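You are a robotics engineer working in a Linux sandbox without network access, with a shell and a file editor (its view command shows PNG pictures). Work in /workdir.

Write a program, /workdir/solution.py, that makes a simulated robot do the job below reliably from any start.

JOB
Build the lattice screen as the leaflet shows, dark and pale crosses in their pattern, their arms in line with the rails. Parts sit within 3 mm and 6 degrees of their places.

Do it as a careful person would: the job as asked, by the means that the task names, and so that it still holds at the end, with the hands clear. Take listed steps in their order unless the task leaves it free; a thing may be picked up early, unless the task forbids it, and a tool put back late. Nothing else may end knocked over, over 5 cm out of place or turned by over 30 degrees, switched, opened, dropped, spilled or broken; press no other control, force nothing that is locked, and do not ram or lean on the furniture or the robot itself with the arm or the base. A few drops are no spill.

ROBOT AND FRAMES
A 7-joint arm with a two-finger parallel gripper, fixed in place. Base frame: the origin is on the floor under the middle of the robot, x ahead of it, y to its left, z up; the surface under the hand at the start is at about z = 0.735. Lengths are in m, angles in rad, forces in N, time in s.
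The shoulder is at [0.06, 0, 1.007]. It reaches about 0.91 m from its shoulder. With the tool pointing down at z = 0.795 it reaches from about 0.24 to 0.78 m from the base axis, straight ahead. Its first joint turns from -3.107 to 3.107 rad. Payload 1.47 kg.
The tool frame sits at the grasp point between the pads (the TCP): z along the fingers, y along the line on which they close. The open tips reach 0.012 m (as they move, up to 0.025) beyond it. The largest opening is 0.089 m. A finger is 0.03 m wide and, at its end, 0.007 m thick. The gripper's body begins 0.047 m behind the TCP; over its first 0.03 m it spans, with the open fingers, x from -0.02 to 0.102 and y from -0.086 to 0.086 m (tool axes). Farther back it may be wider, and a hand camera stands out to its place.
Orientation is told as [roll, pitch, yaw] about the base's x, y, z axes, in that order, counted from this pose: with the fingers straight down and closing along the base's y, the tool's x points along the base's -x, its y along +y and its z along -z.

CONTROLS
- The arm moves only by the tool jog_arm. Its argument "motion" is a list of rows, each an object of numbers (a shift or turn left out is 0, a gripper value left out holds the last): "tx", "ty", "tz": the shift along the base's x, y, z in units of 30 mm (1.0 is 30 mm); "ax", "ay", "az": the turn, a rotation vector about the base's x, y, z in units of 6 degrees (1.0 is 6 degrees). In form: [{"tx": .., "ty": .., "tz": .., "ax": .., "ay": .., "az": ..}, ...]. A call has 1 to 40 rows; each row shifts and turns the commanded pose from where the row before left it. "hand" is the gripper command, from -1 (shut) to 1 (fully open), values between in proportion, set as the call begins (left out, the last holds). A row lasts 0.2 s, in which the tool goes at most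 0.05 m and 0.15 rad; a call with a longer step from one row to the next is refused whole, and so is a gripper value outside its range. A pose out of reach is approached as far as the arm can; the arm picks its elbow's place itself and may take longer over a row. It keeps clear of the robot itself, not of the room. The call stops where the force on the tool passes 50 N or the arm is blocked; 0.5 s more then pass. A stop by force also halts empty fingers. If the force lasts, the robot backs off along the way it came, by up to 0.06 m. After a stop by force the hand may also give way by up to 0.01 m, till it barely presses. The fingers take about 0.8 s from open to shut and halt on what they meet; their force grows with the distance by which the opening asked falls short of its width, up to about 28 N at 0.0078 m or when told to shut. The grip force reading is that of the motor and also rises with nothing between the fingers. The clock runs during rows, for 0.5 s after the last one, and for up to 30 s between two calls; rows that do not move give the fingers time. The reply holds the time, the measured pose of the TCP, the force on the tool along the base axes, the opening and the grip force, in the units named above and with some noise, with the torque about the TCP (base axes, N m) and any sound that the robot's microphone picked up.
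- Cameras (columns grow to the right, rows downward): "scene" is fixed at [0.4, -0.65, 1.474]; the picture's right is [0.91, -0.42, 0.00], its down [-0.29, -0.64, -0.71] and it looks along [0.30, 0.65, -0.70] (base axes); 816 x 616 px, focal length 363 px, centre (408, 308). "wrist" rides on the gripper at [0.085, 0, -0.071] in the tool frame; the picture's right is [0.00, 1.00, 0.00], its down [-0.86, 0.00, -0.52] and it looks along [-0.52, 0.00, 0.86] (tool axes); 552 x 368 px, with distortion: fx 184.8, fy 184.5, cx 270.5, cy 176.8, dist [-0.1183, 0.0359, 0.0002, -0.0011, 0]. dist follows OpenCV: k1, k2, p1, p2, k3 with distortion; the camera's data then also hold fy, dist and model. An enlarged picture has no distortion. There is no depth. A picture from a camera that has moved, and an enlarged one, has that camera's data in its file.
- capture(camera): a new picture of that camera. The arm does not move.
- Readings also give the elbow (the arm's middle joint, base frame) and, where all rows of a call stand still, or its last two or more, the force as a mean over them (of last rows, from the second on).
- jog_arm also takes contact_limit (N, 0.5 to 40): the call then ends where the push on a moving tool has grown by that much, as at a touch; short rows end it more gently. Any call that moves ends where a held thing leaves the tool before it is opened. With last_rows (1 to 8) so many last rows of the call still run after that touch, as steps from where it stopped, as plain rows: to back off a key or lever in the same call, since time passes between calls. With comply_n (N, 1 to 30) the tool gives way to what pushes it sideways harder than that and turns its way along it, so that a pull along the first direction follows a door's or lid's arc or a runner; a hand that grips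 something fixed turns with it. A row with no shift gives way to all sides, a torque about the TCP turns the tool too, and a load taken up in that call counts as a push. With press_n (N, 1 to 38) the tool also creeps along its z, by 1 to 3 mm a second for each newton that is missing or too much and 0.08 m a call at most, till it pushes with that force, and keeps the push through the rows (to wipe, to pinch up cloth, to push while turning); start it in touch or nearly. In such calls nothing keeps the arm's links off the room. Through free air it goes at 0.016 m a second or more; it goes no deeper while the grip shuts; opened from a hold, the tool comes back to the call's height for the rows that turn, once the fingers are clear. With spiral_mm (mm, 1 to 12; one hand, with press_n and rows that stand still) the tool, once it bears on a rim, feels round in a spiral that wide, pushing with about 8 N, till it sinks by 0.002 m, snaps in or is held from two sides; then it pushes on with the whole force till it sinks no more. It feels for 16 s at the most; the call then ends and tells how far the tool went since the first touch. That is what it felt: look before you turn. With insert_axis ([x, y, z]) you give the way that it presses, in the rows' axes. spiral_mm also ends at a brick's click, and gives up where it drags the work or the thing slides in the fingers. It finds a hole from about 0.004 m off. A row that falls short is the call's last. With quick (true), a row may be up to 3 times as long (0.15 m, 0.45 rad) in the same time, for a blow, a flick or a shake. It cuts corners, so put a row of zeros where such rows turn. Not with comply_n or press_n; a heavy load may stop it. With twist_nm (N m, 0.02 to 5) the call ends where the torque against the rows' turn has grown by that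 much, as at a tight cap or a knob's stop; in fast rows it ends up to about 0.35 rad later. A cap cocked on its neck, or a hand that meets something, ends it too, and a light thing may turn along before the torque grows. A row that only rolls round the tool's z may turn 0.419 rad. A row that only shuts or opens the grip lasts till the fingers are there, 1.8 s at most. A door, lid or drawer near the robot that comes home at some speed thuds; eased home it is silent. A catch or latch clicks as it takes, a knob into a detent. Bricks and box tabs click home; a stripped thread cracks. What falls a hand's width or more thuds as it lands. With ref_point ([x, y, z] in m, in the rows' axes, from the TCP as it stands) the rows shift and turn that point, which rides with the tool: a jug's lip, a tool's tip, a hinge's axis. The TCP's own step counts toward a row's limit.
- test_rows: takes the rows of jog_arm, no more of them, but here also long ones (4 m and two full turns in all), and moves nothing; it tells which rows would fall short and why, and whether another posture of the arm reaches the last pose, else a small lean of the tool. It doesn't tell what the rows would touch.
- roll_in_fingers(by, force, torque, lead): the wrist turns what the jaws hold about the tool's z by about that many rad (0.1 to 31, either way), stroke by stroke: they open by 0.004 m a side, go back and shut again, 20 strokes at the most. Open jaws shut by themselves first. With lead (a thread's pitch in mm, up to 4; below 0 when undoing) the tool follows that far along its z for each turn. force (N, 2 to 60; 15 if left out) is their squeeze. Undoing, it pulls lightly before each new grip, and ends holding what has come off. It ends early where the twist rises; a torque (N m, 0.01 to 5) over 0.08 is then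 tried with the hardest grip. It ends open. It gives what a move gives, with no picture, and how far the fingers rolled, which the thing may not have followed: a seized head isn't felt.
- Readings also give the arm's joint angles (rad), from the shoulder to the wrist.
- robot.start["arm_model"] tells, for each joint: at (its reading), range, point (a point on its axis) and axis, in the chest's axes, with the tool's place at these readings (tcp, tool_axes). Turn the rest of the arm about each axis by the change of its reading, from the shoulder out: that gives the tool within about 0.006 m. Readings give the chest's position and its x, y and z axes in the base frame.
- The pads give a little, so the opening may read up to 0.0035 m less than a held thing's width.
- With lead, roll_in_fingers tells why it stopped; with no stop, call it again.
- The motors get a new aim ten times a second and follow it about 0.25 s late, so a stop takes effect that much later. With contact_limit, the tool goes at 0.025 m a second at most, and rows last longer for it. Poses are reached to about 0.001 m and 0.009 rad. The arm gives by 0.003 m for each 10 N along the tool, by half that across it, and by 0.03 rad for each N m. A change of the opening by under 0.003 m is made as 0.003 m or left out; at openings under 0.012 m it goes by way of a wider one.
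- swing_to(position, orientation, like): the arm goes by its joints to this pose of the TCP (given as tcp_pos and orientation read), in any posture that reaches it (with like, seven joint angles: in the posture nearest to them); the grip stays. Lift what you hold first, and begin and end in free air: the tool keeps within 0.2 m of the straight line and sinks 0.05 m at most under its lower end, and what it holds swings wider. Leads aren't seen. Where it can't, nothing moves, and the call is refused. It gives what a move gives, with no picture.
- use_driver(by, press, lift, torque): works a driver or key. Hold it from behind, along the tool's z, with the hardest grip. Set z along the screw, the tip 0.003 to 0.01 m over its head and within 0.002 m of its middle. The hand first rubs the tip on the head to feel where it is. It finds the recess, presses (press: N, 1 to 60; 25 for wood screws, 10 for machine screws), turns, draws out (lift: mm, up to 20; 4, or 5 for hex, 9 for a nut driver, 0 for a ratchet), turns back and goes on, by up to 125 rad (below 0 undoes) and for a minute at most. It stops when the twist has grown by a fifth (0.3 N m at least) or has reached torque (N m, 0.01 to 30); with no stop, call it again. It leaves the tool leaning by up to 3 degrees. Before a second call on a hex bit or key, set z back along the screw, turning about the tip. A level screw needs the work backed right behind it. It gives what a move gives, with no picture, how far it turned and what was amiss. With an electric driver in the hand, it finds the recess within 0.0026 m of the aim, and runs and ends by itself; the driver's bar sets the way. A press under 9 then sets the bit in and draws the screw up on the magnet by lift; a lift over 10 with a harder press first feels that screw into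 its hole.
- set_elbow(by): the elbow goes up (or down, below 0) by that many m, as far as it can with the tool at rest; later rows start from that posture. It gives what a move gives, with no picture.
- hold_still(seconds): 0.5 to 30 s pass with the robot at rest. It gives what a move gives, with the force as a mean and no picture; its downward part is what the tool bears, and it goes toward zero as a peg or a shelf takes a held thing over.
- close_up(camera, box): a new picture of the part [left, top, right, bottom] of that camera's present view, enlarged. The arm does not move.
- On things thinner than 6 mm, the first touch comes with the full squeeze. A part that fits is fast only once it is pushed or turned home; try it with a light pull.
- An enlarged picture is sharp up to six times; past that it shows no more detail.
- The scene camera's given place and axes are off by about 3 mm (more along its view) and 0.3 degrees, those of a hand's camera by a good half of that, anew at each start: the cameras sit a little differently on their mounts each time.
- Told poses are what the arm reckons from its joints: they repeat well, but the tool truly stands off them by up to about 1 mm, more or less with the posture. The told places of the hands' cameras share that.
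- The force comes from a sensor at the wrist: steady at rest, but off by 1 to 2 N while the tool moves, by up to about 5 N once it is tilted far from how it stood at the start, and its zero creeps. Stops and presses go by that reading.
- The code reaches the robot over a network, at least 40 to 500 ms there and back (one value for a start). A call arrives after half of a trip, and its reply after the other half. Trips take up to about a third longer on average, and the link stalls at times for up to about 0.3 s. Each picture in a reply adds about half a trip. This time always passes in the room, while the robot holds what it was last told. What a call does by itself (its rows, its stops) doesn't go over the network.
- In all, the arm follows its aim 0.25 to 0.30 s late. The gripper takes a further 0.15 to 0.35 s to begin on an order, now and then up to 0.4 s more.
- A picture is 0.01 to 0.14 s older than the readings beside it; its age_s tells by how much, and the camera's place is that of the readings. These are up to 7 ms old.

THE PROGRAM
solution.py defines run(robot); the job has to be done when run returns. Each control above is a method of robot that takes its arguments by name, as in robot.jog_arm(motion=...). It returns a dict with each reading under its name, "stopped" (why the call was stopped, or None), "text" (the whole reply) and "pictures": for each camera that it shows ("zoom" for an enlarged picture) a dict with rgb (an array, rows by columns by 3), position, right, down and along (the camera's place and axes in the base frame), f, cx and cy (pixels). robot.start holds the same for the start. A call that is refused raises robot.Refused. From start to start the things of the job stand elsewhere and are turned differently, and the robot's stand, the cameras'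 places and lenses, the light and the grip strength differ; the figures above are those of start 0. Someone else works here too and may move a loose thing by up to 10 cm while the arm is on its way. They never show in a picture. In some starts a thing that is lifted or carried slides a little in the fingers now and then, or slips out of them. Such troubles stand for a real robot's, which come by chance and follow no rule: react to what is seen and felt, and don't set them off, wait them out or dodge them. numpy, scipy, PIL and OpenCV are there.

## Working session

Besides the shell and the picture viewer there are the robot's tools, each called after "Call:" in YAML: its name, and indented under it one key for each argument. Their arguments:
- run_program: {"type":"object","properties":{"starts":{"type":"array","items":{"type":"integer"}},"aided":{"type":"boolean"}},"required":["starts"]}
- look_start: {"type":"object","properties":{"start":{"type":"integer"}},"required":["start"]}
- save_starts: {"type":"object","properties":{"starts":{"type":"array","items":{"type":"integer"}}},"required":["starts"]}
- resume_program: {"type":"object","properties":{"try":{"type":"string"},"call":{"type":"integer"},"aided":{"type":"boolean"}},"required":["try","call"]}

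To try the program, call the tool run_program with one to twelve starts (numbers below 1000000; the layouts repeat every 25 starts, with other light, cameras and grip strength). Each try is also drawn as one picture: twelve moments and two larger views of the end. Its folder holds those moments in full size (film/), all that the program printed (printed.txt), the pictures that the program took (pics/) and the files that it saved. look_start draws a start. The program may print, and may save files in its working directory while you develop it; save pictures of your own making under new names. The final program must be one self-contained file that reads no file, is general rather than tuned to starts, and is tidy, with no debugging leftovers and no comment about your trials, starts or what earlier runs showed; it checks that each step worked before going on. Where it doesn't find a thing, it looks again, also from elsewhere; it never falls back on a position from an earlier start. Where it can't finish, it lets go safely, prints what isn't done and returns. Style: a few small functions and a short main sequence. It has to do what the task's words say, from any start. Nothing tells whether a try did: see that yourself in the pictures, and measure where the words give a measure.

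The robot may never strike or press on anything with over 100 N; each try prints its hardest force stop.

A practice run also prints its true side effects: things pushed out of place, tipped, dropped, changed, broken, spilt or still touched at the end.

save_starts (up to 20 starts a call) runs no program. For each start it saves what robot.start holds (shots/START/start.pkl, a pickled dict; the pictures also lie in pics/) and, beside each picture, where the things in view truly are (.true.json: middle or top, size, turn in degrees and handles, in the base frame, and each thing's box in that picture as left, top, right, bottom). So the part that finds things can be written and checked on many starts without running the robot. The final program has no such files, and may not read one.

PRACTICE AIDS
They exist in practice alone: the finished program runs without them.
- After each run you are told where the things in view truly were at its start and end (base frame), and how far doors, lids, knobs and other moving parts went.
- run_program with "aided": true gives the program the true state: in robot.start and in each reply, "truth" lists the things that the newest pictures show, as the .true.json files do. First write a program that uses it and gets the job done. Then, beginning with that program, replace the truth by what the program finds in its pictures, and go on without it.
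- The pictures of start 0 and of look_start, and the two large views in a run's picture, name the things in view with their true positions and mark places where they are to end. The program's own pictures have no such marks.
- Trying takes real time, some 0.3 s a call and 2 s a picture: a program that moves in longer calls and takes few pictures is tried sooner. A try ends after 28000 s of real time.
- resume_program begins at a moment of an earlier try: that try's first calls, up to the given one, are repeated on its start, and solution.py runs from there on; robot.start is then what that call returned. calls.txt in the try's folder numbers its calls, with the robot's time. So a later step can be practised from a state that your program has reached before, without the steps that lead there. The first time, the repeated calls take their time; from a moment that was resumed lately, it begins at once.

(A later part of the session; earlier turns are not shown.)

```bash
cd /workdir; sed -n 1,330p src/f_build.py
```

```text
# ---------------------------------------------------------------- the job

PATTERN = ("dark pale pale dark", "pale dark dark pale", "dark pale pale dark")
# The fixed furnishings of the work mat, as they stand round the screen's foot.
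FURNISHINGS = [("mat", pose((0, 0.07, -0.025))),
               ("leaflet", pose((0, 0.14, -0.025), 60 * DEG * X) @ pose(0.15 * Y)),
               ("long rack", pose((0.255, 0.075, -0.019))),
               *(("rack", pose((x, y, -0.019))) for x in (-0.24, 0.24) for y in (-0.085, -0.15))]
SEAT = {"cross": 26 * MM, "finial": 14 * MM, "crest": 16 * MM, "rail": 61 * MM}


@dataclass(eq=False)
class Slot:
    """A place in the screen, along the rail of the slot below, and the part that is in it."""
    kind: str
    below: "Slot" = None
    along: float = 0.0
    dark: bool = False
    part: Thing = None

    def __str__(self):
        return f"{'dark ' * self.dark}{self.kind}"

    @property
    def pose(self):
        rail = self.below.part.pose
        return levelled(rail, rail[:3, 0]) @ pose((self.along, 0, 9 * MM + SEAT[self.kind]))

    def takes(self, thing):
        return (thing.kind, thing.dark) == (self.kind, self.dark)

    def rests_on(self, other):
        """Whether the part in this slot has to come off before the one in the other can."""
        if not self.below:
            return False
        beneath = self.kind == "rail" and other.kind == "cross" and other.below is self.below
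        return beneath or other is self.below or self.below.rests_on(other)

    def suits(self, thing, distance, angle):
        """Whether the thing stands in this slot to within that distance and angle."""
        turns = itertools.product(alike(self.kind, thing.pose), turns_of(self.kind, self.pose))
        if self.kind == "finial":
            lean = np.arccos(min(thing.pose[:3, 2] @ self.pose[:3, 2], 1))
        else:
            lean = min(np.linalg.norm(difference(one, other)[1]) for one, other in turns)
        note("MISFIT", str(self), round(np.linalg.norm(thing.place - self.pose[:3, 3]) * 1000, 1), round(lean / DEG, 1), thing.place.round(4))
        return np.linalg.norm(thing.place - self.pose[:3, 3]) < distance and lean < angle


def leaflet_steps(foot):
    rail, slots = Slot("foot", part=foot), []
    for tier in PATTERN:
        slots += [Slot("cross", rail, x * MM, tone == "dark") for x, tone in zip(HOLES["rail"], tier.split())]
        rail = Slot("rail", rail)
        slots.append(rail)
    return slots + [Slot("crest", rail), Slot("finial", rail, -75 * MM), Slot("finial", rail, 75 * MM)]


def levelled(where, along):
    """The upright pose at this place whose x axis keeps its line and points the given way."""
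    x = unit(where[:3, 0] * (1, 1, 0))
    x *= np.sign(x @ along)
    return frame(where[:3, 3], x, np.cross(Z, x), Z)


def turns_of(kind, where, step=180):
    """The pose turned about its own z axis in all the ways that are as good."""
    return [where @ pose(turn=angle * DEG * Z) for angle in range(0, 360, 15 if kind == "finial" else step)]


class Builder:
    def __init__(self, robot):
        self.arm = Arm(robot)
        self.linkage = self.arm.linkage
        self.foot, self.furnishings, self.loose, self.slots = None, [], [], []
        self.vanished = []      # things that a close look did not find where they had been seen
        self.wary = True        # whether a part is left alone while a loose one leans over it
        self.held, self.in_hand, self.grasp = None, None, None
        self.table, self.pale_tone = TABLE + 0.1, None

    # ---- what is where

    @property
    def placed(self):
        return [slot.part for slot in self.slots if slot.part]

    @property
    def fixed(self):
        return self.furnishings + [self.foot] * bool(self.foot)

    @property
    def mat(self):
        return self.furnishings[0]

    def things(self, without=None):
        return [thing for thing in self.fixed + self.loose + self.placed if thing is not without]

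    def relief(self, without=None, finished=False):
        return Relief(self.things(without) + (self.finished_screen() if finished else []), self.table)

    def finished_screen(self):
        slots = leaflet_steps(self.foot)
        for slot in slots:
            slot.part = Thing(slot.kind, slot.pose)
        return [slot.part for slot in slots]

    def missing(self):
        """The open slots for which no part has been found."""
        spare, lacking = list(self.loose), []
        for slot in self.slots:
            part = slot.part or next(filter(slot.takes, spare), None)
            if not part:
                lacking.append(slot)
            elif part in spare:
                spare.remove(part)
        return lacking

    def in_range(self, point):
        """Whether a loose part could be at this point."""
        if self.slots:
            x, y, _ = apply(inverse(self.mat.pose), point)
            if y < -0.32 or (abs(x) < 0.19 and y > 0.1):
                return False
        return 0.2 < np.linalg.norm((point - self.linkage.shoulder)[:2]) < 0.95

    # ---- getting about

    def travel(self, goal, relief=None):
        """Takes the hand, with what it holds, clear of everything to the goal."""
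        arm, relief = self.arm, relief or self.relief()
        body = hand_points(round(arm.gap / (2 * MM)) * 2 * MM)
        if self.held:
            body = np.vstack([body, apply(self.in_hand, self.held.shape.skin)])
        detours = apply(self.foot.pose, [(x, y, 0) for x in (-0.24, 0, 0.24) for y in (-0.14, 0)]) if self.foot else []
        for _ in range(3):
            rows = route(self.linkage, relief, arm.aim, goal, body, detours, 0 if self.held else TABLE + 0.125)
            if rows is None:
                raise Mishap("there is no free way")
            for chunk in portions(rows, 16):
                if not arm.follow(chunk) and "robot's body" not in arm.reply["stopped"]:
                    raise Mishap(f"the arm was stopped: {arm.reply['stopped']}")
                on_course = near(arm.tool, chunk[-1], 10 * MM, 4 * DEG)
                arm.aim = arm.aim if on_course else arm.tool
                arm.straighten(lambda tools: relief.margin_at(tools, body).min() >= 8 * MM)
                if not on_course:
                    note("OFF COURSE")
                    break
            else:
                return arm.move(goal, rest=0)
        raise Mishap("the arm is held up on its way")

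    def view_from(self, tools, relief):
        """Goes to the first of these tool poses that is in free air; tells whether there was one."""
        tools = np.array(tools)
        free = relief.admits(self.linkage, tools)[1] & (relief.margin_at(tools, hand_points(0.09)) > 0.02)
        if free.any():
            self.travel(tools[free.argmax()], relief)
        return free.any()

    def polar(self, azimuth, radius, height, twist, lean=0):
        """A tool pose round the shoulder; without twist the camera looks toward the robot."""
        place = self.linkage.shoulder * (1, 1, 0) + (radius * np.cos(azimuth), radius * np.sin(azimuth), height)
        return pose(place, (azimuth - np.pi - twist) * Z) @ DOWN @ pose(turn=lean * Y)

    def get_ready(self):
        """Takes up a plain posture, high above the table and clear of the robot's mast."""
        x, y, _ = self.arm.tool[:3, 3] - self.linkage.shoulder
        self.arm.move(nudged(self.arm.tool, max(1.08 - self.arm.tool[2, 3], 0) * Z))
        self.arm.swing(self.polar(np.clip(np.arctan2(y, x), 0, 90 * DEG), 0.45, 1.08, -90 * DEG))

    def withdraw(self):
        """Takes the hand well clear of the screen."""
        x, y, _ = self.foot.place - self.linkage.shoulder
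        self.view_from([self.polar(np.arctan2(y, x), 0.33, 1.15, -90 * DEG)], self.relief())

    def tour(self, round_):
        """Pictures of the whole table within reach; each round takes them from other places."""
        radius, twists = ((0.53, (-90, 90)), (0.45, (-135, 135)), (0.6, (-30, 30)))[round_ % 3]
        self.arm.grip(0.089)
        relief, views = self.relief(), []
        for twist, azimuths in zip(twists, (range(100, 0, -16), range(0, 101, 16))):
            for azimuth in azimuths:
                tools = [self.polar(azimuth * DEG, radius - inward, height, twist * DEG)
                         for inward in (0, 0.06, 0.12) for height in (1.02, 1.06, 1.1)]
                if self.view_from(tools, relief):
                    views += [self.arm.picture(box) for box in ([15, 25, 292, 210], [250, 25, 527, 210])]
        return views

    def look_at(self, points, sights):
        """Pictures of the points, one for each (twist, lean) in degrees that the arm can take."""
        relief, middle, views = self.relief(), (points.min(axis=0) + points.max(axis=0)) / 2, []
        x, y, _ = middle - self.linkage.shoulder
        for twist, lean in sights:
            tool = self.polar(np.arctan2(y, x), 0, 0, twist * DEG, lean * DEG)
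            camera = tool @ WRIST_CAMERA
            if self.view_from([nudged(tool, middle - camera[:3, 3] - distance * camera[:3, 2])
                               for distance in (0.22, 0.26, 0.3, 0.34, 0.38)], relief):
                if self.arm.gap < 0.08:
                    self.arm.grip(0.089)
                views.append(self.arm.picture_of(points))
        return views

    # ---- looking for things

    def find_foot(self, views):
        """Finds the screen's foot, and by looks at it from all sides how the camera sits."""
        found = search(views, {"foot"}, self.in_range)
        note("feet", [(thing.place.round(3), round(thing.support, 2)) for thing in found])
        if not found:
            raise Mishap("the screen's foot is not to be seen")
        self.set_foot(found[0].pose)
        self.table += 0.1
        looks = self.look_at(self.foot.points, [(90, 0), (90, -30), (45, 25), (0, 0), (0, -20), (-45, 25),
                                                (-90, -30), (-90, 0)])
        where = calibrate([(SHAPES["foot"], self.foot.pose, looks)])[0]
        self.set_foot(calibrate([(SHAPES["foot"], settle("foot", where, looks).pose, looks)])[0])
        racks = [(thing.shape, thing.pose, best_views(views, thing.kind, thing.pose))
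                 for thing in self.furnishings if thing.kind.endswith("rack")]
        views = looks + best_views(views, "rail", self.foot.pose)
        where = calibrate([(SHAPES["rail"], self.foot.pose, views), *racks])[0]
        note("foot", where.round(4), "mount", (np.concatenate(difference(np.eye(4), View.mount)) * 1000).round(2), fit(SHAPES["rail"], where, looks)[1])
        if fit(SHAPES["rail"], where, looks)[1] < SURE["rail"]:
            self.table, View.mount = TABLE + 0.1, np.eye(4)
            raise Mishap("the screen's foot is not where it seemed to be")
        self.set_foot(where)
        self.slots = leaflet_steps(self.foot)
        return looks

    def set_foot(self, where):
        self.foot = Thing("foot", levelled(where, np.cross(where[:3, 3] - self.linkage.shoulder, Z)))
        self.table = self.foot.place[2] - 34 * MM
        if not self.slots:      # they stay where they are if the foot is moved later on
            self.furnishings = [Thing(kind, self.foot.pose @ place) for kind, place in FURNISHINGS]

    def take_stock(self, views):
        """Checks the known parts against these pictures, and looks for the missing ones in them."""
        for thing in list(self.loose):
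            shown, thing.moves = best_views(views, thing.kind, thing.pose), min(thing.moves, 1)
            if shown and not self.refine(thing, shown, 3, 5):
                self.loose.remove(thing)
        for rests in (RESTS, RESTS + LEANS):
            kinds = {slot.kind for slot in self.missing()}
            found = search(views, kinds, self.in_range, self.things(without=self.mat), rests) if kinds else []
            found = [thing for thing in found if thing.sureness > 1.2 or not any(map(thing.overlaps, self.vanished))]
            tones = {thing: thing.tone(views) for thing in found if thing.kind == "cross"}
            self.pale_tone = self.pale_tone or max(tones.values(), default=None)
            for thing in found:
                thing.dark = thing in tones and bool(tones[thing] < 0.52 * self.pale_tone)
                note("found", len(rests), thing.kind, thing.dark, thing.place.round(4), round(thing.support, 2), round(slant(thing.pose) / DEG), round(tones.get(thing, 0)))
                if any(slot.takes(thing) for slot in self.missing()):
                    self.loose.append(thing)
        self.ground()

    def ground(self):
        """Sets the parts that rest on the table or the mat to just that height."""
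        for thing, level in itertools.product(self.loose, (self.table, self.mat.place[2])):
            sunk = level - thing.points[:, 2].min()
            if -1.5 * MM < sunk < 3 * MM:
                thing.pose = nudged(thing.pose, sunk * Z)
            if thing.kind == "finial":      # it is the same all round, and its grasps count from a level x axis
                thing.pose = thing.pose @ pose(turn=-np.arctan2(*thing.pose[2, :2]) * Z)

    def inspect(self):
        """Looks over the parts that were built in last, and opens the slots that are amiss."""
        latest = [slot for slot in self.slots if slot.part][-5:]
        if not latest:
            return
        views = self.look_at(np.vstack([slot.part.points for slot in latest]), [(140, -20), (-140, -20)])
        for slot in reversed(latest if views else []):
            thing, borne = slot.part, [other for other in self.slots if other.part and other.rests_on(slot)]
            seen = self.refine(thing, views, 1, 3) or (
                not borne and self.refine(thing, self.look_at(thing.points, [(110, -10), (-110, -10), (90, 0)]), 1, 3))
            note("INSPECT", len(borne), seen)
            if (seen and not slot.suits(thing, 2.7 * MM, 4.5 * DEG)) or not (seen or borne):
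                for opened in [slot, *borne]:
                    self.loose.append(opened.part)
                    opened.part = None

    def survey(self):
        """Finds out anew where everything is."""
        if not self.slots:
            self.get_ready()
        self.inspect()
        views = []
        for round_ in range(3):
            views += self.tour(round_)
            if not (round_ or self.placed):
                views += self.find_foot(views)
            self.take_stock(views)
            note("missing", [str(slot) for slot in self.missing()])
            if not self.missing():
                break
        note(dump(self))

    def refine(self, thing, views, shift, turn):
        """Corrects a thing's pose from close pictures; tells whether they show it there."""
        if not views:
            return False
        others = [other for other in self.loose + self.placed + [self.held] if other and other is not thing
                  and np.linalg.norm(other.place - thing.place) < other.shape.size + 0.12]
        views = [view.behind(others) for view in views]
        kind = "rail" if thing is self.foot else thing.kind
        shape = SHAPES[kind]
        where, thing.support = match(kind, thing.pose, views, shift, turn)
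        if thing.sureness < 1.4:
            rough, _ = climb(shape, thing.pose, views, 5 * MM, 8 * MM / shape.size)
            other, support = match(kind, rough, views, shift, turn)
            if support > thing.support + 0.05:
                where, thing.support = other, support
        note("refine", thing.kind, round(thing.support, 2), (difference(thing.pose, where)[0] / MM).round(1), (difference(thing.pose, where)[1] / DEG).round(1), show(views[-1], shape, where))
        if thing.sureness > 1:
            thing.pose = where
        return thing.sureness > 1

    @property
    def holding(self):
        return bool(self.held) and self.arm.gap > 4 * MM

    def look_at_held(self, also=()):
        """Measures how the part lies in the fingers; gives the picture."""
        tool, thing = self.arm.tool, self.held
        if not self.holding:
            raise Mishap(f"the {thing.kind} is not in the fingers")
        thing.pose = tool @ self.in_hand
        view = self.arm.picture_of(np.vstack([thing.points, *also]))
        where, thing.support = locate_held(thing, tool, view, self.grasp.firm)
        note(show(view, thing.shape, where))
        if thing.sureness > 0.7:
```

```bash
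cd /workdir; sed -n 331,660p src/f_build.py; cat src/z_dev.py; cat build.sh final.py edit.py
```

```text
            thing.pose, self.in_hand = where, inverse(tool) @ where
        elif abs(self.arm.gap - self.grasp.width) > 3 * MM:
            raise Mishap(f"the {thing.kind} lies badly in the fingers")
        return view

    # ---- handling parts

    def pick(self, thing, where, way):
        """Takes the thing, unless a close look shows that this needs a new plan; tells which."""
        note("PICK", thing.kind, thing.dark, where[:3, 3].round(4), "firm", way.firm, "rolled", way.rolled, "cost", round(way.cost, 2), round(way.width, 4), way.opening, "slant", round(slant(where @ way.tool) / DEG))
        arm, thing.pose, views = self.arm, where, []
        arm.grip(way.opening)
        self.travel(backed(where @ way.tool, APPROACH))
        for first in (True, False):
            views.append(arm.picture_of(thing.points))
            if not self.refine(thing, views, (2, 2, 0.6), 4):
                self.loose.remove(thing)
                self.vanished.append(thing)
                raise Mishap(f"the {thing.kind} is not where it was")
            if first and not near(thing.pose, where, 2.5 * MM, 5 * DEG):
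                return False
            if first:
                arm.move(backed(thing.pose @ way.tool, 35 * MM), rest=0)
            arm.glide(thing.pose @ way.tool, 5 * MM, contact_limit=6)
            if not near(arm.tool, thing.pose @ way.tool, 3 * MM, 3 * DEG):
                thing.balks += (arm.tool,)
                raise Mishap(f"the fingers met something at the {thing.kind}")
        if way.rolled:      # the part tips as the fingers shut, and must not press on the screen then
            arm.glide(nudged(arm.aim, (9 if self.on_screen(thing) else -5) * MM * Z), MM, contact_limit=3)
        arm.grip(0)
        self.loose.remove(thing)
        self.held, self.grasp, thing.moves, thing.pinches = thing, way, thing.moves + 1, ()
        self.in_hand = inverse(arm.tool) @ thing.pose @ way.tool @ inverse(way.hold)
        self.in_hand[1, 3] = inverse(way.hold)[1, 3]
        arm.move(nudged(arm.aim, 22 * MM * Z), pace=8 * MM)
        if not (thing.kind == "crest" and way.firm and self.on_screen(thing)):
            self.look_at_held()
        return True

    def press(self, tool):
        """Goes down till the held part bears; gives how high above this pose the tool then is."""
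        if self.arm.glide(nudged(tool, -5 * MM * Z), 1.5 * MM, rest=0, contact_limit=4):
            self.arm.glide(self.arm.tool)
        note("lowered, high by", ((self.arm.tool - tool)[:3, 3] / MM).round(1))
        return self.arm.tool[2, 3] - tool[2, 3]

    def lower(self, goal, exact):
        """Lets the held part down on its goal; tells whether it got as far down, or exactly that far."""
        arm, tool = self.arm, goal @ inverse(self.in_hand)
        arm.move(nudged(tool, 14 * MM * Z), pace=6 * MM, rest=0)
        high = self.press(tool)
        if self.holding and 2.5 * MM < high < 10 * MM:
            # A peg has caught on the rim of its hole: shake it in.
            t = np.linspace(0, 2 * np.pi, 25)
            arm.follow(nudged(tool, np.c_[np.sin(2 * t), np.sin(3 * t), high / MM - 0.5 - 0.4 * t] * MM),
                       contact_limit=12)
            high = self.press(tool)
        if self.holding and (abs(high) if exact else high) < 3.5 * MM:
            return True
        arm.move(nudged(arm.tool, max(HOVER - high, 5 * MM) * Z), pace=5 * MM)
        return False

    def put(self, goals, bearer=None):
        """Sets the held part on the best of the goals, which may ride on a bearer that is looked at first."""
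        thing, bearer_pose = self.held, bearer.pose if bearer else None
        # The crest can't be made out against a rail of the same wood, so it waits beside it.
        waiting = HOVER * Z - 0.07 * self.foot.pose[:3, 1] * bool(bearer and thing.kind == "crest")
        for attempt in range(8):
            goal, in_hand = self.deliver(goals), self.in_hand
            self.travel(nudged(goal @ inverse(in_hand), waiting))
            view = self.look_at_held([apply(goal, lattice((-0.06, -0.02, -0.035), (0.06, 0.02, -0.025), 1))])
            if not near(in_hand, self.in_hand, 3 * MM, 4 * DEG):
                continue
            unseen = bearer and thing.kind != "rail" and not self.refine(bearer, [view], 0.7, (0.1, 0.1, 0.3))
            if bearer:      # the aim leans toward the foot's plumb line, so that the pegs' play doesn't add up
                plumb = np.clip((self.foot.place - bearer.place) * (1, 1, 0), -0.35 * MM, 0.35 * MM)
                goal = nudged(bearer.pose @ inverse(bearer_pose) @ goal, plumb)
            aside = 0.5 * MM * np.sqrt(attempt) * np.array([np.cos(2.4 * attempt), np.sin(2.4 * attempt), 0])
            if self.lower(nudged(goal, aside), exact=bool(bearer)):
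                self.let_go(goal)
                if not self.refine(thing, [self.arm.picture_of(thing.points)], (1.5, 1.5, 1), 3):
                    raise Mishap(f"the {thing.kind} did not stay as it was put")
                return
            if unseen:
                break
        raise Mishap(f"the {thing.kind} does not go in")

    def let_go(self, where):
        thing, self.held = self.held, None
        thing.pose = where
        self.loose.append(thing)
        self.arm.grip(self.grasp.opening)
        self.arm.move(backed(self.arm.aim, RETREAT), pace=10 * MM)

    def rack_places(self, kind):
        """The poses in which the part stands in a rack."""
        holes = {"cross": HOLES, "finial": HOLES, "crest": {"long rack": [0]}}.get(kind, {})
        return [where for rack in self.fixed for x in holes.get(rack.kind, ()) for where in turns_of(
            kind, rack.pose @ pose((x * MM, 0, 6 * MM + SEAT[kind])), 15 if kind == "cross" else 180)]

    def mat_places(self, kind, rest):
        """The poses in which the part rests like this on the mat, well inside its edge."""
        skin = apply(rest, SHAPES[kind].skin)
        spots = (pose((x, y, -skin[:, 2].min()), turn * DEG * Z) for x, y, turn in
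                 grid(np.arange(-0.3, 0.31, 0.03), np.arange(-0.2175, 0.05, 0.03), range(0, 360, 30)))
        return [self.mat.pose @ spot @ rest for spot in spots if apply(spot, skin)[:, 1].min() > -0.257]

    def free_places(self, thing, places, sunk=0):
        """(cost, pose) for those of the places that are free and out of the screen's way."""
        relief, goals = self.relief(without=thing, finished=True), []
        for where in places:
            points = apply(where, thing.shape.skin[::3])
            points[:, 2] = np.maximum(points[:, 2], points[:, 2].min() + sunk) + 7.5 * MM
            if relief.margin(points) >= 8 * MM:
                goals.append(((not sunk) + np.linalg.norm(where[:3, 3] - thing.place), where))
        return goals

    def handy(self, thing, goals, rest):
        """Those of the goals from which the part can be taken again, the awkward ones at a higher cost."""
        relief = self.relief(without=thing, finished=True)
        poses, again = np.reshape([where for _, where in goals], (-1, 4, 4)), []
        for tool, opening in retakes(thing.kind, rest):
            margins = relief.margin_at(poses @ tool, hand_points(opening)[::3])
            again.append(workable(self.linkage, relief, poses @ tool, APPROACH)
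                         + np.where(margins >= 4 * MM, crowding(margins), np.inf))
        return [(cost + more, where) for (cost, where), more in zip(goals, np.min(again, axis=0)) if more < np.inf]

    def parking(self, thing):
        """Goals where the part can wait the right way up."""
        goals = self.free_places(thing, self.rack_places(thing.kind), sunk=8.5 * MM)
        if thing.kind in ("rail", "crest"):
            goals += self.free_places(thing, self.mat_places(thing.kind, np.eye(4)))
        return self.handy(thing, goals, np.eye(4))

    def layovers(self, thing):
        """Goals on the way to upright for a part that can't be righted in one go."""
        if thing.kind == "rail":        # let go at a slant, it drops on its broad side
            anywhere = self.free_places(thing, self.mat_places("rail", np.eye(4)))
            goals = self.parking(thing) + [(cost + 5, where) for cost, where in anywhere]
            return [(cost + drop / 5, where @ pose((7 + drop) * MM * Z, 45 * DEG * X))
                    for cost, where in goals for drop in (0, 5, 10)]
        spin, goals = np.arctan2(*thing.pose[2, :2]), []
        if thing.kind == "cross":       # it lies with its arms level, or with one of them touching
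            level = np.pi * np.round(spin / np.pi)
            spin = level + np.clip(np.round((spin - level) / (15 * DEG)), -1, 1) * 15 * DEG
        if thing.kind == "crest":       # laid over an end of the top rail, it can be taken by its faces
            top, relief = self.slots[-1].below.part, self.relief(without=thing)
            spin = np.pi * np.round(spin / np.pi)
            ends = [top.pose @ pose(turn=side * 90 * DEG * Z) @ pose((0, -96 * MM, 16 * MM)) @ LYING
                    for side in (-1, 1) if top]
            goals = [(-5, where) for end in ends if self.plan(Thing("crest", end), self.parking(thing), False, relief)
                     for where in turns_of("crest", end)]
        rest = LYING @ pose(turn=spin * Z)
        places = self.handy(thing, self.free_places(thing, self.mat_places(thing.kind, rest)), rest)
        return goals + [(cost + 200 * drop, nudged(same, drop * Z))
                        for cost, where in places for same in alike(thing.kind, where) for drop in (0, 5 * MM)]

    def pinned(self, thing):
        """Whether another part is in the way of lifting this one."""
        lifted = thing.points[::2] + np.arange(0, 0.25, 4 * MM)[:, None, None] * Z
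        clashes = np.zeros(len(lifted))
        for other in self.placed + self.loose * self.wary:
            apart = np.linalg.norm((other.place - thing.place)[:2])
            if other is not thing and apart < other.shape.size + thing.shape.size:
                clashes += other.shape.contains(apply(inverse(other.pose), lifted)).sum(axis=1)
        return clashes.max() > clashes[0] + 1

    def plan(self, thing, goals, firm, relief=None):
        """The best pickup that also serves one of the goals, as (cost, pose, grasp), or None."""
        relief, best, serving = relief or self.relief(without=thing), None, 0
        if not goals or thing.moves > 4 or self.pinned(thing):
            return None
        for cost, margin, where, way in itertools.islice(pickups(self.linkage, relief, thing, firm, goals), 120):
            if best and cost > best[0] - serving / 2:
                break
            cost += crowding(margin) + 2 * sum(same_grip(tool, where @ way.tool) for tool in thing.balks)
            goal = (not best or cost < best[0]) and delivery(self.linkage, relief, goals, way.hold, way)
            if goal and (not best or cost + goal[0] < best[0]):
                best, serving = (cost + goal[0], where, way), goal[0]
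        return best

    def deliver(self, goals):
        """The best goal for the part as it really lies in the fingers."""
        now = self.arm.tool @ self.in_hand
        goals = [(cost + 0.1 * np.linalg.norm(where[:3, :3] - now[:3, :3]), where) for cost, where in goals]
        really, planned = inverse(self.in_hand), self.grasp.hold
        for hold in [really] + [planned] * bool(near(self.in_hand, inverse(planned), 1.5 * MM, 5 * DEG)):
            goal = delivery(self.linkage, self.relief(), goals, hold, self.grasp)
            if goal:
                return goal[1]
        raise Mishap(f"the {self.held.kind} lies badly in the fingers")

    def carry(self, thing, goals, bearer=None):
        """Moves the part to one of the goals, firmly held if they are on a bearer; tells whether it can."""
        for _ in range(4):
            pickup = self.plan(thing, goals, firm=bool(bearer))
            note("CARRY" if not bearer else "", thing.kind, thing.place.round(3), len(goals), bool(pickup))
            if not pickup:
                return False
            if self.pick(thing, *pickup[1:]):
                self.put(goals, bearer)
                return True
        raise Mishap(f"the {thing.kind} looks different every time")

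    def park(self, thing):
        return self.carry(thing, self.parking(thing))

    def shift(self, things):
        """Moves one of the things to where it waits upright, or on its way there; tells whether it can."""
        return any(map(self.park, things)) or any(self.carry(thing, self.layovers(thing)) for thing in things)

    def pry(self, things):
        """Shifts one of the things by a makeshift grasp; tells whether it can."""
        for thing in things:
            thing.pinches = pinches(thing)
        return self.shift(things)

    def install(self, slot, parts):
        """Puts the handiest of the parts in the slot; tells whether one can be taken firmly enough."""
        goals = [(0, where) for where in turns_of(slot.kind, slot.pose)]
        plans = {thing: self.plan(thing, goals, firm=True) for thing in parts}
        thing = min(filter(plans.get, parts), default=None,
                    key=lambda thing: plans[thing][0] + 8 * min(self.distance_from_screen(thing), 0.18))
        if not (thing and self.carry(thing, goals, slot.below.part)):
            return False
        if slot.suits(thing, 2 * MM, 3 * DEG):
            self.loose.remove(thing)
            slot.part = thing
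            if slot.kind == "rail":
                thing.pose = levelled(thing.pose, self.foot.pose[:3, 0])
        return True

    def distance_from_screen(self, thing):
        x, y, _ = apply(inverse(self.foot.pose), thing.place)
        return np.hypot(max(abs(x) - 0.1, 0), y)

    def on_screen(self, thing):
        x, y, z = apply(inverse(self.foot.pose), thing.points).T
        return ((abs(x) < 0.105) & (abs(y) < 0.02) & (z > 0)).any()

    def clear_site(self):
        """Parks the parts that the rising screen would shut in."""
        later = Relief(self.fixed + self.finished_screen(), self.table)
        for thing in sorted(self.loose, key=self.distance_from_screen):
            distance, behind = self.distance_from_screen(thing), apply(inverse(self.foot.pose), thing.place)[1] > -0.03
            upright = slant(thing.pose) < 25 * DEG
            if thing.moves or upright and (distance > 0.15 or (thing.kind == "cross" and not behind)):
                continue
            ways = itertools.islice(pickups(self.linkage, later, thing, firm=upright), 8)
            roomy = any(margin >= 8 * MM or not upright for _, margin, _, _ in ways)
            if not roomy or (behind and distance < 0.13) or (not upright and distance < 0.2):
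                if not (self.park(thing) or upright or self.carry(thing, self.layovers(thing))):
                    self.pry([thing])

    def fill(self, slot):
        """Does the next thing that is needed to get a part into this slot."""
        intruders = list(filter(self.on_screen, self.loose))
        if self.install(slot, list(filter(slot.takes, intruders or self.loose))):
            return
        parts = intruders or sorted(filter(slot.takes, self.loose), key=self.distance_from_screen)
        neighbours = [other for other in self.loose if not other.moves and other not in parts
                      and any(np.linalg.norm(other.place - thing.place) < 0.15 for thing in parts)]
        self.wary = self.shift(parts) or self.shift(neighbours) or self.pry(parts)
        if not self.wary:
            raise Mishap(f"no {slot} can be taken")

    def open_slots(self):
        return [slot for slot in self.slots if not slot.part]

    def build(self):
        """Fills the slots in the leaflet's order, and looks each tier over before going on."""
        self.clear_site()
        while self.open_slots():
            slot = self.open_slots()[0]
            self.fill(slot)
            if slot.part and (slot.along > 0.05 or slot.kind == "rail" or not self.open_slots()):
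                self.inspect()

    def set_down(self):
        """Lowers the held part till it touches, over a free spot of the mat if there is a way, and lets go."""
        arm, rest = self.arm, DOWN @ self.in_hand
        rest[:3, 3] = 0
        with suppress(Mishap):
            goals = self.free_places(self.held, self.mat_places(self.held.kind, rest))
            above = self.deliver([(cost, nudged(where, HOVER * Z)) for cost, where in goals])
            self.travel(above @ inverse(self.in_hand))
        arm.glide(nudged(arm.aim, (TABLE - arm.aim[2, 3]) * Z), 3 * MM, contact_limit=3)
        self.let_go(arm.tool @ self.in_hand)

    def recover(self):
        """Gets the hand empty and clear of everything."""
        arm = self.arm
        if self.held:
            arm.glide(nudged(arm.tool, 10 * MM * Z), 4 * MM, rest=5)
        for way_out in (lambda: self.put(self.parking(self.held)), self.set_down):
            with suppress(Exception):
                if self.holding:
                    way_out()
        self.held = None
        arm.glide(backed(arm.tool, 30 * MM), 8 * MM)
        arm.glide(nudged(arm.tool, 20 * MM * Z))


def run(robot):
    builder, setbacks = Builder(robot), []
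    while setbacks.count(len(builder.placed)) < 8:
        try:
            builder.survey()
            note(experiment(builder))
            builder.build()
            builder.withdraw()
            print("The screen is built.")
            return
        except Exception as mishap:     # whatever went wrong, the hand is freed and all is looked at anew
            print("Looking again:", mishap)
            note("MISHAP", mishap, "" if isinstance(mishap, Mishap) else "BUG " + __import__("traceback").format_exc())
            setbacks.append(len(builder.placed))
            builder.recover()
    print("Not done:", ", ".join(map(str, builder.open_slots())) or "the screen")


_LOG = None
_N = [0]
def note(*a):
    global _LOG
    import time
    if _LOG is None: _LOG = open('log.txt', 'w')
    with np.printoptions(suppress=True, linewidth=250):
        print(f"{time.process_time():.0f}", *(str(x).replace('\n', ' ').replace('np.float64','').replace('array','') for x in a), file=_LOG, flush=True)
def show(view, shape, where):
    _N[0] += 1
    im = np.clip(255 * (view.rgb / 255) ** 0.65, 0, 255).astype(np.uint8)
    e = shape.outline((inverse(where) @ view.camera)[:3, 3]); P = apply(where, e[:, :3])
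    for p, ok in zip(view.project(P), view.sees(P)):
        if abs(p).max() < 5000: cv2.circle(im, tuple(np.round(p * 16).astype(int)), 9, (0, 255, 0) if ok else (255, 0, 0), -1, cv2.LINE_AA, 4)
    cv2.imwrite(f'fit{_N[0]:03d}.jpg', im[..., ::-1])
    return f'fit{_N[0]:03d}'
def dump(b):
    import pickle
    _N[0] += 1
    pickle.dump([(t.kind, t.pose, t.dark) for t in [b.foot] + b.loose], open(f'lay{_N[0]:03d}.pkl', 'wb'))
    return f'lay{_N[0]:03d}'
def experiment(b):
    import os, resource
    return f"{os.getcwd()} {resource.getrusage(0).ru_maxrss // 1000} MB"
def _clumsy():
    import os, re
    m = re.search(r"start(1\d\d\d)$", os.getcwd())
    if not m: return
    rng, left, pick = np.random.default_rng(int(m[1])), [5], Builder.pick
    def clumsy(b, thing, where, way):
        ok = pick(b, thing, where, way)
        if ok and left[0] and len(b.placed) >= 4 and rng.random() < 0.3 and apply(inverse(b.foot.pose), thing.place)[1] > -0.17:
            left[0] -= 1
            to = unit((b.foot.place - thing.place) * (1, 1, 0)) * rng.uniform(0, 0.04) + rng.uniform(0, 0.03) * Z
            with suppress(Mishap):
                b.travel(nudged(b.arm.aim, to))
            note("LETGO", thing.kind, apply(inverse(b.foot.pose), (b.arm.tool @ b.in_hand)[:3, 3]).round(3))
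            b.arm.grip(min(way.opening + 0.02, 0.089)); b.arm.glide(backed(b.arm.tool, 0.04)); b.arm.grip(0)
            raise Mishap("experiment")
        return ok
    Builder.pick = clumsy
_clumsy()
#!/bin/bash
cd /workdir; cat src/[a-z]_*.py > sol_dev.py
import glob,re
src=''.join(open(p).read() for p in sorted(glob.glob('src/[a-y]_*.py')))
src=''.join(l for l in src.splitlines(True) if not l.strip().startswith('note('))
assert 'note(' not in src and 'show(' not in src
open('sol_final.py','w').write(src.rstrip()+'\n'); compile(src,'f','exec')
def sub(p,a,b):
    s=open(p).read(); assert s.count(a)==1,(p,a,s.count(a)); open(p,'w').write(s.replace(a,b))
def span(p,a,z,b):
    s=open(p).read(); assert s.count(a)==1,(p,a,s.count(a)); i=s.index(a); j=s.index(z,i) if z else len(s); open(p,'w').write(s[:i]+b+s[j:])
A,B,C,D,E,F,Zd=['src/'+n+'.py' for n in 'a_geometry b_vision c_arm d_find e_plan f_build z_dev'.split()]
```

```bash
cd /workdir; cat t_replay.py; cat ut.py; ls runs/021_start1004 | grep -v fit | head -30; grep -n "missing\|found\|MISHAP\|LETGO\|lay" runs/021_start1004/log.txt | tail -40 | cut -c1-200
```

```text
"""Replays the first survey of a run from its stored pictures."""
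import sys, glob, pickle, time, resource, numpy as np
import sol_dev as S, ut
from sol_dev import *
import sim
def replay(run):
    s=int(run.split('start')[1]); fs=sorted(glob.glob(f'runs/{run}/pics/*_zoom.png'),key=lambda f:int(f.split('/')[-1].split('_')[0]))
    start=pickle.load(open(f'shots/0/start.pkl','rb')); A=S.Arm; S.Arm=lambda r:sim.FakeArm(start); b=Builder(None); S.Arm=A
    View.mount=np.eye(4)
    V=[View.taken(ut.load(f),0.0887) for f in fs[:36]]
    b.look_at=lambda *a:V[28:36]
    views=V[:28]; views+=b.find_foot(views); b.take_stock(views)
    return b,views
if __name__=='__main__':
    for run in sys.argv[1:]:
        t=time.time(); b,_=replay(run); s=int(run.split('start')[1])
        print(run,round(time.time()-t),'s',resource.getrusage(0).ru_maxrss//1000,'MB',[str(x) for x in b.missing()])
        tr=ut.truth(s%25)
        for th in b.loose:
            o=min(tr,key=lambda t:np.linalg.norm(th.place-t['centre']))
            yaw=np.degrees(np.arctan2(th.pose[1,0],th.pose[0,0]))
            print(th.kind,th.dark,th.place.round(3),round(th.support,2),'slant',round(slant(th.pose)/DEG),'yaw',round(yaw%180),'|',o['name'][:12],round(np.linalg.norm(th.place-o['centre'])*1000,1),[v for k,v in o.items() if 'turn' in k or 'yaw' in k])
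import json,numpy as np,cv2,glob
from PIL import Image
def load(f):
    d=json.load(open(f.replace('.png','.json')))
    d={k:(np.array(v) if isinstance(v,list) else v) for k,v in d.items()}
    d['rgb']=np.array(Image.open(f).convert('RGB')); return d
def proj(c,P):
    v=np.asarray(P)-c['position']; z=v@c['along']; x=v@c['right']/z; y=v@c['down']/z
    if 'dist' in c:
        k=c['dist']; q=x*x+y*y; r=1+k[0]*q+k[1]*q*q
        x,y=x*r+2*k[2]*x*y+k[3]*(q+2*x*x), y*r+k[2]*(q+2*y*y)+2*k[3]*x*y
    return np.stack([c['cx']+c['f']*x,c['cy']+c.get('fy',c['f'])*y],-1)
def rect(c,O,ex,ey,w,h,res,grid=None):
    xs=np.arange(-w/2,w/2,res); ys=np.arange(h/2,-h/2,-res)
    P=np.array(O)+xs[None,:,None]*np.array(ex)+ys[:,None,None]*np.array(ey)
    uv=proj(c,P).astype(np.float32)
    im=cv2.remap(c['rgb'],uv[...,0],uv[...,1],cv2.INTER_CUBIC)
    if grid:
        o=im.copy()
        for k in range(-200,200):
            x=int(round((k*grid+w/2)/res)); y=int(round((h/2-k*grid)/res))
            col=(0,255,0) if k%5==0 else (255,255,255)
            cv2.line(o,(x,0),(x,9999),col,1); cv2.line(o,(0,y),(9999,y),col,1)
            if k%5==0:
                cv2.putText(im,f'{k*grid*1000:.0f}',(x+2,12),0,0.45,(0,0,255),1); cv2.putText(im,f'{k*grid*1000:.0f}',(2,y-2),0,0.45,(0,0,255),1)
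        im=cv2.addWeighted(im,0.8,o,0.2,0)
    return im
def save(im,f='/workdir/m.png'): Image.fromarray(im).save(f)
def ray(c,u,v): 
    return c['along']+c['right']*(u-c['cx'])/c['f']+c['down']*(v-c['cy'])/c['f']
def at(c,u,v,z):
    d=ray(c,u,v); return c['position']+d*(z-c['position'][2])/d[2]
U=np.array([1,-1,0])/2**.5; V=np.array([1,1,0])/2**.5
B={0:(0,.571),1:(0,.671),2:(0,.521),3:(-.1,.621),4:(-.05,.621),5:(0,.521),6:(.05,.671),7:(-.05,.621),8:(-.15,.571),9:(0,.621),10:(0,.571),11:(-.1,.571)}
def W(s,u,v,z): return U*(B[s][0]+u)+V*(B[s][1]+v)+np.array([0,0,z])
def overlay(S,view,items,half=None,mag=1,centre=None):
    im=np.clip(255*(view.rgb/255)**0.7,0,255).astype(np.uint8)
    o=np.zeros(2)
    if half:
        c=view.project(items[0][1][:3,3] if centre is None else centre); h=half*view.scale(items[0][1][:3,3]); 
        mag=mag/(2*h); o=c-h
        im=cv2.warpAffine(im,np.array([[mag,0,-o[0]*mag],[0,mag,-o[1]*mag]]),(int(round(2*h*mag)),)*2,flags=cv2.INTER_CUBIC)
    else: im=cv2.warpAffine(im,np.array([[mag,0,0],[0,mag,0.]]),(int(im.shape[1]*mag),int(im.shape[0]*mag)),flags=cv2.INTER_CUBIC)
    for shape,T in items:
        e=shape.outline((S.inverse(T)@view.camera)[:3,3])
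        for p in (view.project(S.apply(T,e[:,:3]))-o)*mag:
            if abs(p).max()<5000: cv2.circle(im,tuple(np.round(p*16).astype(int)),10,(0,255,0),-1,cv2.LINE_AA,4)
    return im
def tile(ims,c):
    h=max(i.shape[0] for i in ims); w=max(i.shape[1] for i in ims)
    out=np.zeros((h*((len(ims)+c-1)//c),w*c,3),np.uint8)
    for k,i in enumerate(ims): out[k//c*h:k//c*h+i.shape[0],k%c*w:k%c*w+i.shape[1]]=i
    return out
def truth(s): return json.load(open(f'/workdir/shots/{s}/pics/000_scene.true.json'))['things']
calls.txt
film
film.png
lay001.pkl
lay065.pkl
lay106.pkl
lay145.pkl
lay160.pkl
lay230.pkl
lay243.pkl
lay250.pkl
lay257.pkl
lay264.pkl
lay271.pkl
lay278.pkl
lay285.pkl
log.txt
pics
printed.txt
solution.py
629:224 found 9 cross True [0.1627 0.5622 0.7565] 0.36 79 62
630:224 missing []
631:224 lay106
763:251 LETGO rail [0.284 0.006 0.015]
767:251 MISHAP experiment 
849:282 found 9 rail False [0.6058 0.2825 0.7538] 0.79 1 0
850:282 missing []
851:282 lay145
863:283 MISHAP the rail is not where it was 
944:309 found 9 rail False [0.6097 0.3129 0.7531] 0.89 1 0
945:309 missing []
946:309 lay160
1260:366 LETGO finial [-0.159 -0.085  0.046]
1264:366 MISHAP experiment 
1338:383 found 9 finial False [-0.1154  0.912   0.7609] 0.34 50 0
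1339:383 missing []
1340:383 lay230
1381:417 MISHAP no finial can be taken 
1452:424 missing []
1453:424 lay243
1463:455 MISHAP no finial can be taken 
1533:473 found 9 finial False [-0.1149  0.913   0.7585] 0.36 48 0
1534:473 missing []
1535:473 lay250
1545:499 MISHAP no finial can be taken 
1615:506 missing []
1616:506 lay257
1626:539 MISHAP no finial can be taken 
1696:545 missing []
1697:545 lay264
1707:578 MISHAP no finial can be taken 
1778:585 missing []
1779:585 lay271
1789:616 MISHAP no finial can be taken 
1860:622 missing []
1861:622 lay278
1871:652 MISHAP no finial can be taken 
1941:659 missing []
1942:659 lay285
1952:689 MISHAP no finial can be taken 
```

```bash
cd /workdir; head -5 runs/021_start1004/calls.txt | cut -c1-200; grep -n "close_up" runs/021_start1004/calls.txt | awk 'NR%25==0' | cut -c1-160; ls runs/021_start1004/pics | wc -l; ls runs/021_start1004/pics | tail -4; df -h /workdir | tail -1
```

```text
1 1.0 s jog_arm
2 1.9 s swing_to
3 2.8 s jog_arm
4 4.9 s jog_arm
5 5.9 s swing_to
59:59 53.6 s close_up
149:149 233.7 s close_up
257:257 413.8 s close_up
330:330 500.1 s close_up
431:431 687.9 s close_up
503:503 772.3 s close_up
602:602 965.4 s close_up
673:673 1047.8 s close_up
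741:741 1153.9 s close_up
824:824 1292.6 s close_up
928:928 1472.4 s close_up
1025:1025 1622.8 s close_up
1100:1100 1764.2 s close_up
1154:1154 1814.3 s close_up
1217:1217 1915.3 s close_up
1278:1278 2013.5 s close_up
1340:1340 2110.1 s close_up
1402:1402 2209.3 s close_up
1467:1467 2312.1 s close_up
1521:1521 2362.0 s close_up
1584:1584 2462.9 s close_up
1064
991_zoom.json
991_zoom.png
998_zoom.json
998_zoom.png
/dev/vda        252G  3.8G   78G   5% /
```

```bash
cd /workdir; awk '$2>1590 && $2<1660' runs/021_start1004/calls.txt | grep close_up | tr '\n' ';' | cut -c1-1500; echo; ls runs/021_start1004/pics | grep zoom.png | sort -n | awk -F_ '$1>1000 && $1<1070' | tr '\n' ' '; cat sim.py | head -60
```

```text
995 1593.6 s close_up;1000 1601.4 s close_up;1001 1601.6 s close_up;1004 1604.6 s close_up;1005 1604.8 s close_up;1008 1607.8 s close_up;1009 1608.0 s close_up;1012 1611.6 s close_up;1013 1611.8 s close_up;1017 1616.4 s close_up;1018 1616.7 s close_up;1021 1619.7 s close_up;1022 1619.9 s close_up;1025 1622.8 s close_up;1026 1623.1 s close_up;1031 1632.2 s close_up;1032 1632.4 s close_up;1035 1635.4 s close_up;1036 1635.6 s close_up;1039 1638.6 s close_up;1040 1638.8 s close_up;1043 1642.0 s close_up;1044 1642.2 s close_up;1048 1647.2 s close_up;1049 1647.5 s close_up;1052 1650.5 s close_up;1053 1650.7 s close_up;1057 1654.8 s close_up;1058 1655.1 s close_up;

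1005_zoom.png 1008_zoom.png 1012_zoom.png 1016_zoom.png 1021_zoom.png 1027_zoom.png 1030_zoom.png 1034_zoom.png 1048_zoom.png 1054_zoom.png 1059_zoom.png 1060_zoom.png 1063_zoom.png 1064_zoom.png 1067_zoom.png 1068_zoom.png """Offline planning harness: kinematic stand-in for the robot, perfect vision."""
import sys, pickle, time, os, numpy as np, cv2
import sol_dev as S
from sol_dev import *
import ut
def layout(s):
    if os.path.exists(f'lay{s}.pkl'): return pickle.load(open(f'lay{s}.pkl','rb'))
    L,_=pickle.load(open(f'found{s}.pkl','rb')); tr=ut.truth(s); out=[]; n={}
    for kind,T,sup in L:
        if kind.endswith('rack') or (kind!='foot' and sup<SURE[kind]): continue
        dark=False
        if kind=='cross':
            t=min(tr,key=lambda t:np.linalg.norm(T[:3,3]-t['centre'])); dark=t['name'].startswith('dark')
        out.append((kind,T,dark))
    return out
class FakeArm(Arm):
    def __init__(self,start):
        self.linkage=Linkage(start); self.tool=self.aim=pose(start['tcp_pos'])@DOWN; self.gap=0.089; self.reply={'stopped':None,'force':[0,0,0]}; self.rows=0
    def follow(self,poses,**o):
        self.tool=self.aim=np.array(poses[-1]); self.rows+=len(poses); return True
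    def straighten(self,f): pass
    def grip(self,gap): self.gap=gap or self.width
    def picture_of(self,p): return None
class Fake(Builder):
    def __init__(self,s):
        start=pickle.load(open(f'shots/{s%25}/start.pkl','rb'))
        Arm0=S.Arm; S.Arm=lambda robot:FakeArm(start); Builder.__init__(self,None); S.Arm=Arm0
        L=layout(s); self.set_foot(L[0][1]); self.slots=leaflet_steps(self.foot); self.story=[]
        for k,T,d in L[1:]:
            t=Thing(k,T,1,d)
            if any(sl.takes(t) for sl in self.missing()): self.loose.append(t)
        self.ground()
    def survey(self): pass
    def refine(self,*a,**k): return True
    def look_at_held(self,*a,**k): self.held.pose=self.arm.tool@self.in_hand
    def lower(self,goal,*a,**k): self.arm.follow([goal@inverse(self.in_hand)]); return True
    def pick(self,thing,where,way):
        self.arm.width=way.width; m=leeway(self.relief(without=thing),where@way.tool,way)
        self.story.append(f"{thing.kind[:3]}{'' if way.firm else '*'}{slant(where@way.tool)/DEG:.0f}/{m*1000:.0f}")
        return Builder.pick(self,thing,where,way)
    def let_go(self,where):
        m=leeway(self.relief(),self.arm.tool,self.grasp)
        self.story[-1]+=f">{'S' if abs(apply(inverse(self.foot.pose),where[:3,3])[:2]).max()<0.08 and where[2,3]>0.79 else 'P'}{slant(self.arm.tool)/DEG:.0f}/{m*1000:.0f}"
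        t=self.held; Builder.let_go(self,where)
        if t.kind=='rail' and slant(where)>0.3: t.pose=levelled(nudged(where,(self.mat.place[2]+0.009-where[2,3])*Z),X)
def top(b,tools=(),px=1100,centre=None,span=1.1):
    im=np.full((px*3//5,px,3),235,np.uint8); I=inverse(b.foot.pose); c=np.array([0,0.05]) if centre is None else apply(I,centre)[:2]
    items=[(t.points,{'mat':(200,210,220),'leaflet':(250,250,250),'rack':(220,200,140),'long rack':(220,200,140),'foot':(150,110,80),'rail':(190,120,70),'crest':(200,60,60),'finial':(60,140,60),'cross':(70,40,20) if t.dark else (240,170,60)}[t.kind]) for t in b.things()]
    items+=[(apply(T,hand_points(g)),(0,0,255)) for T,g in tools]
    for P,col in sorted(items,key=lambda it:it[0][:,2].mean()):
        q=(apply(I,P)[:,:2]-c)*(1,-1)*px/span+(px/2,px*0.3)
        for x,y in np.unique(q.astype(int),axis=0): cv2.circle(im,(int(x),int(y)),0 if col==(0,0,255) else max(1,int(0.0015*px/span)),col,-1)
    return im
if __name__=='__main__':
    for s in eval(sys.argv[1]):
        t=time.time(); b=Fake(s); msg=''
        if len(sys.argv)>2:
            for kind,h in (('crest',0.007),('rail',0.013)):
                th=min((x for x in b.loose if x.kind==kind),key=b.distance_from_screen); b.loose.remove(th)
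                g=b.free_places(th,b.mat_places(kind,LYING)); g=[w for _,w in g if b.distance_from_screen(Thing(kind,w))>0.13]; th.pose=g[np.random.default_rng(s).integers(len(g))]; b.loose.append(th)
```

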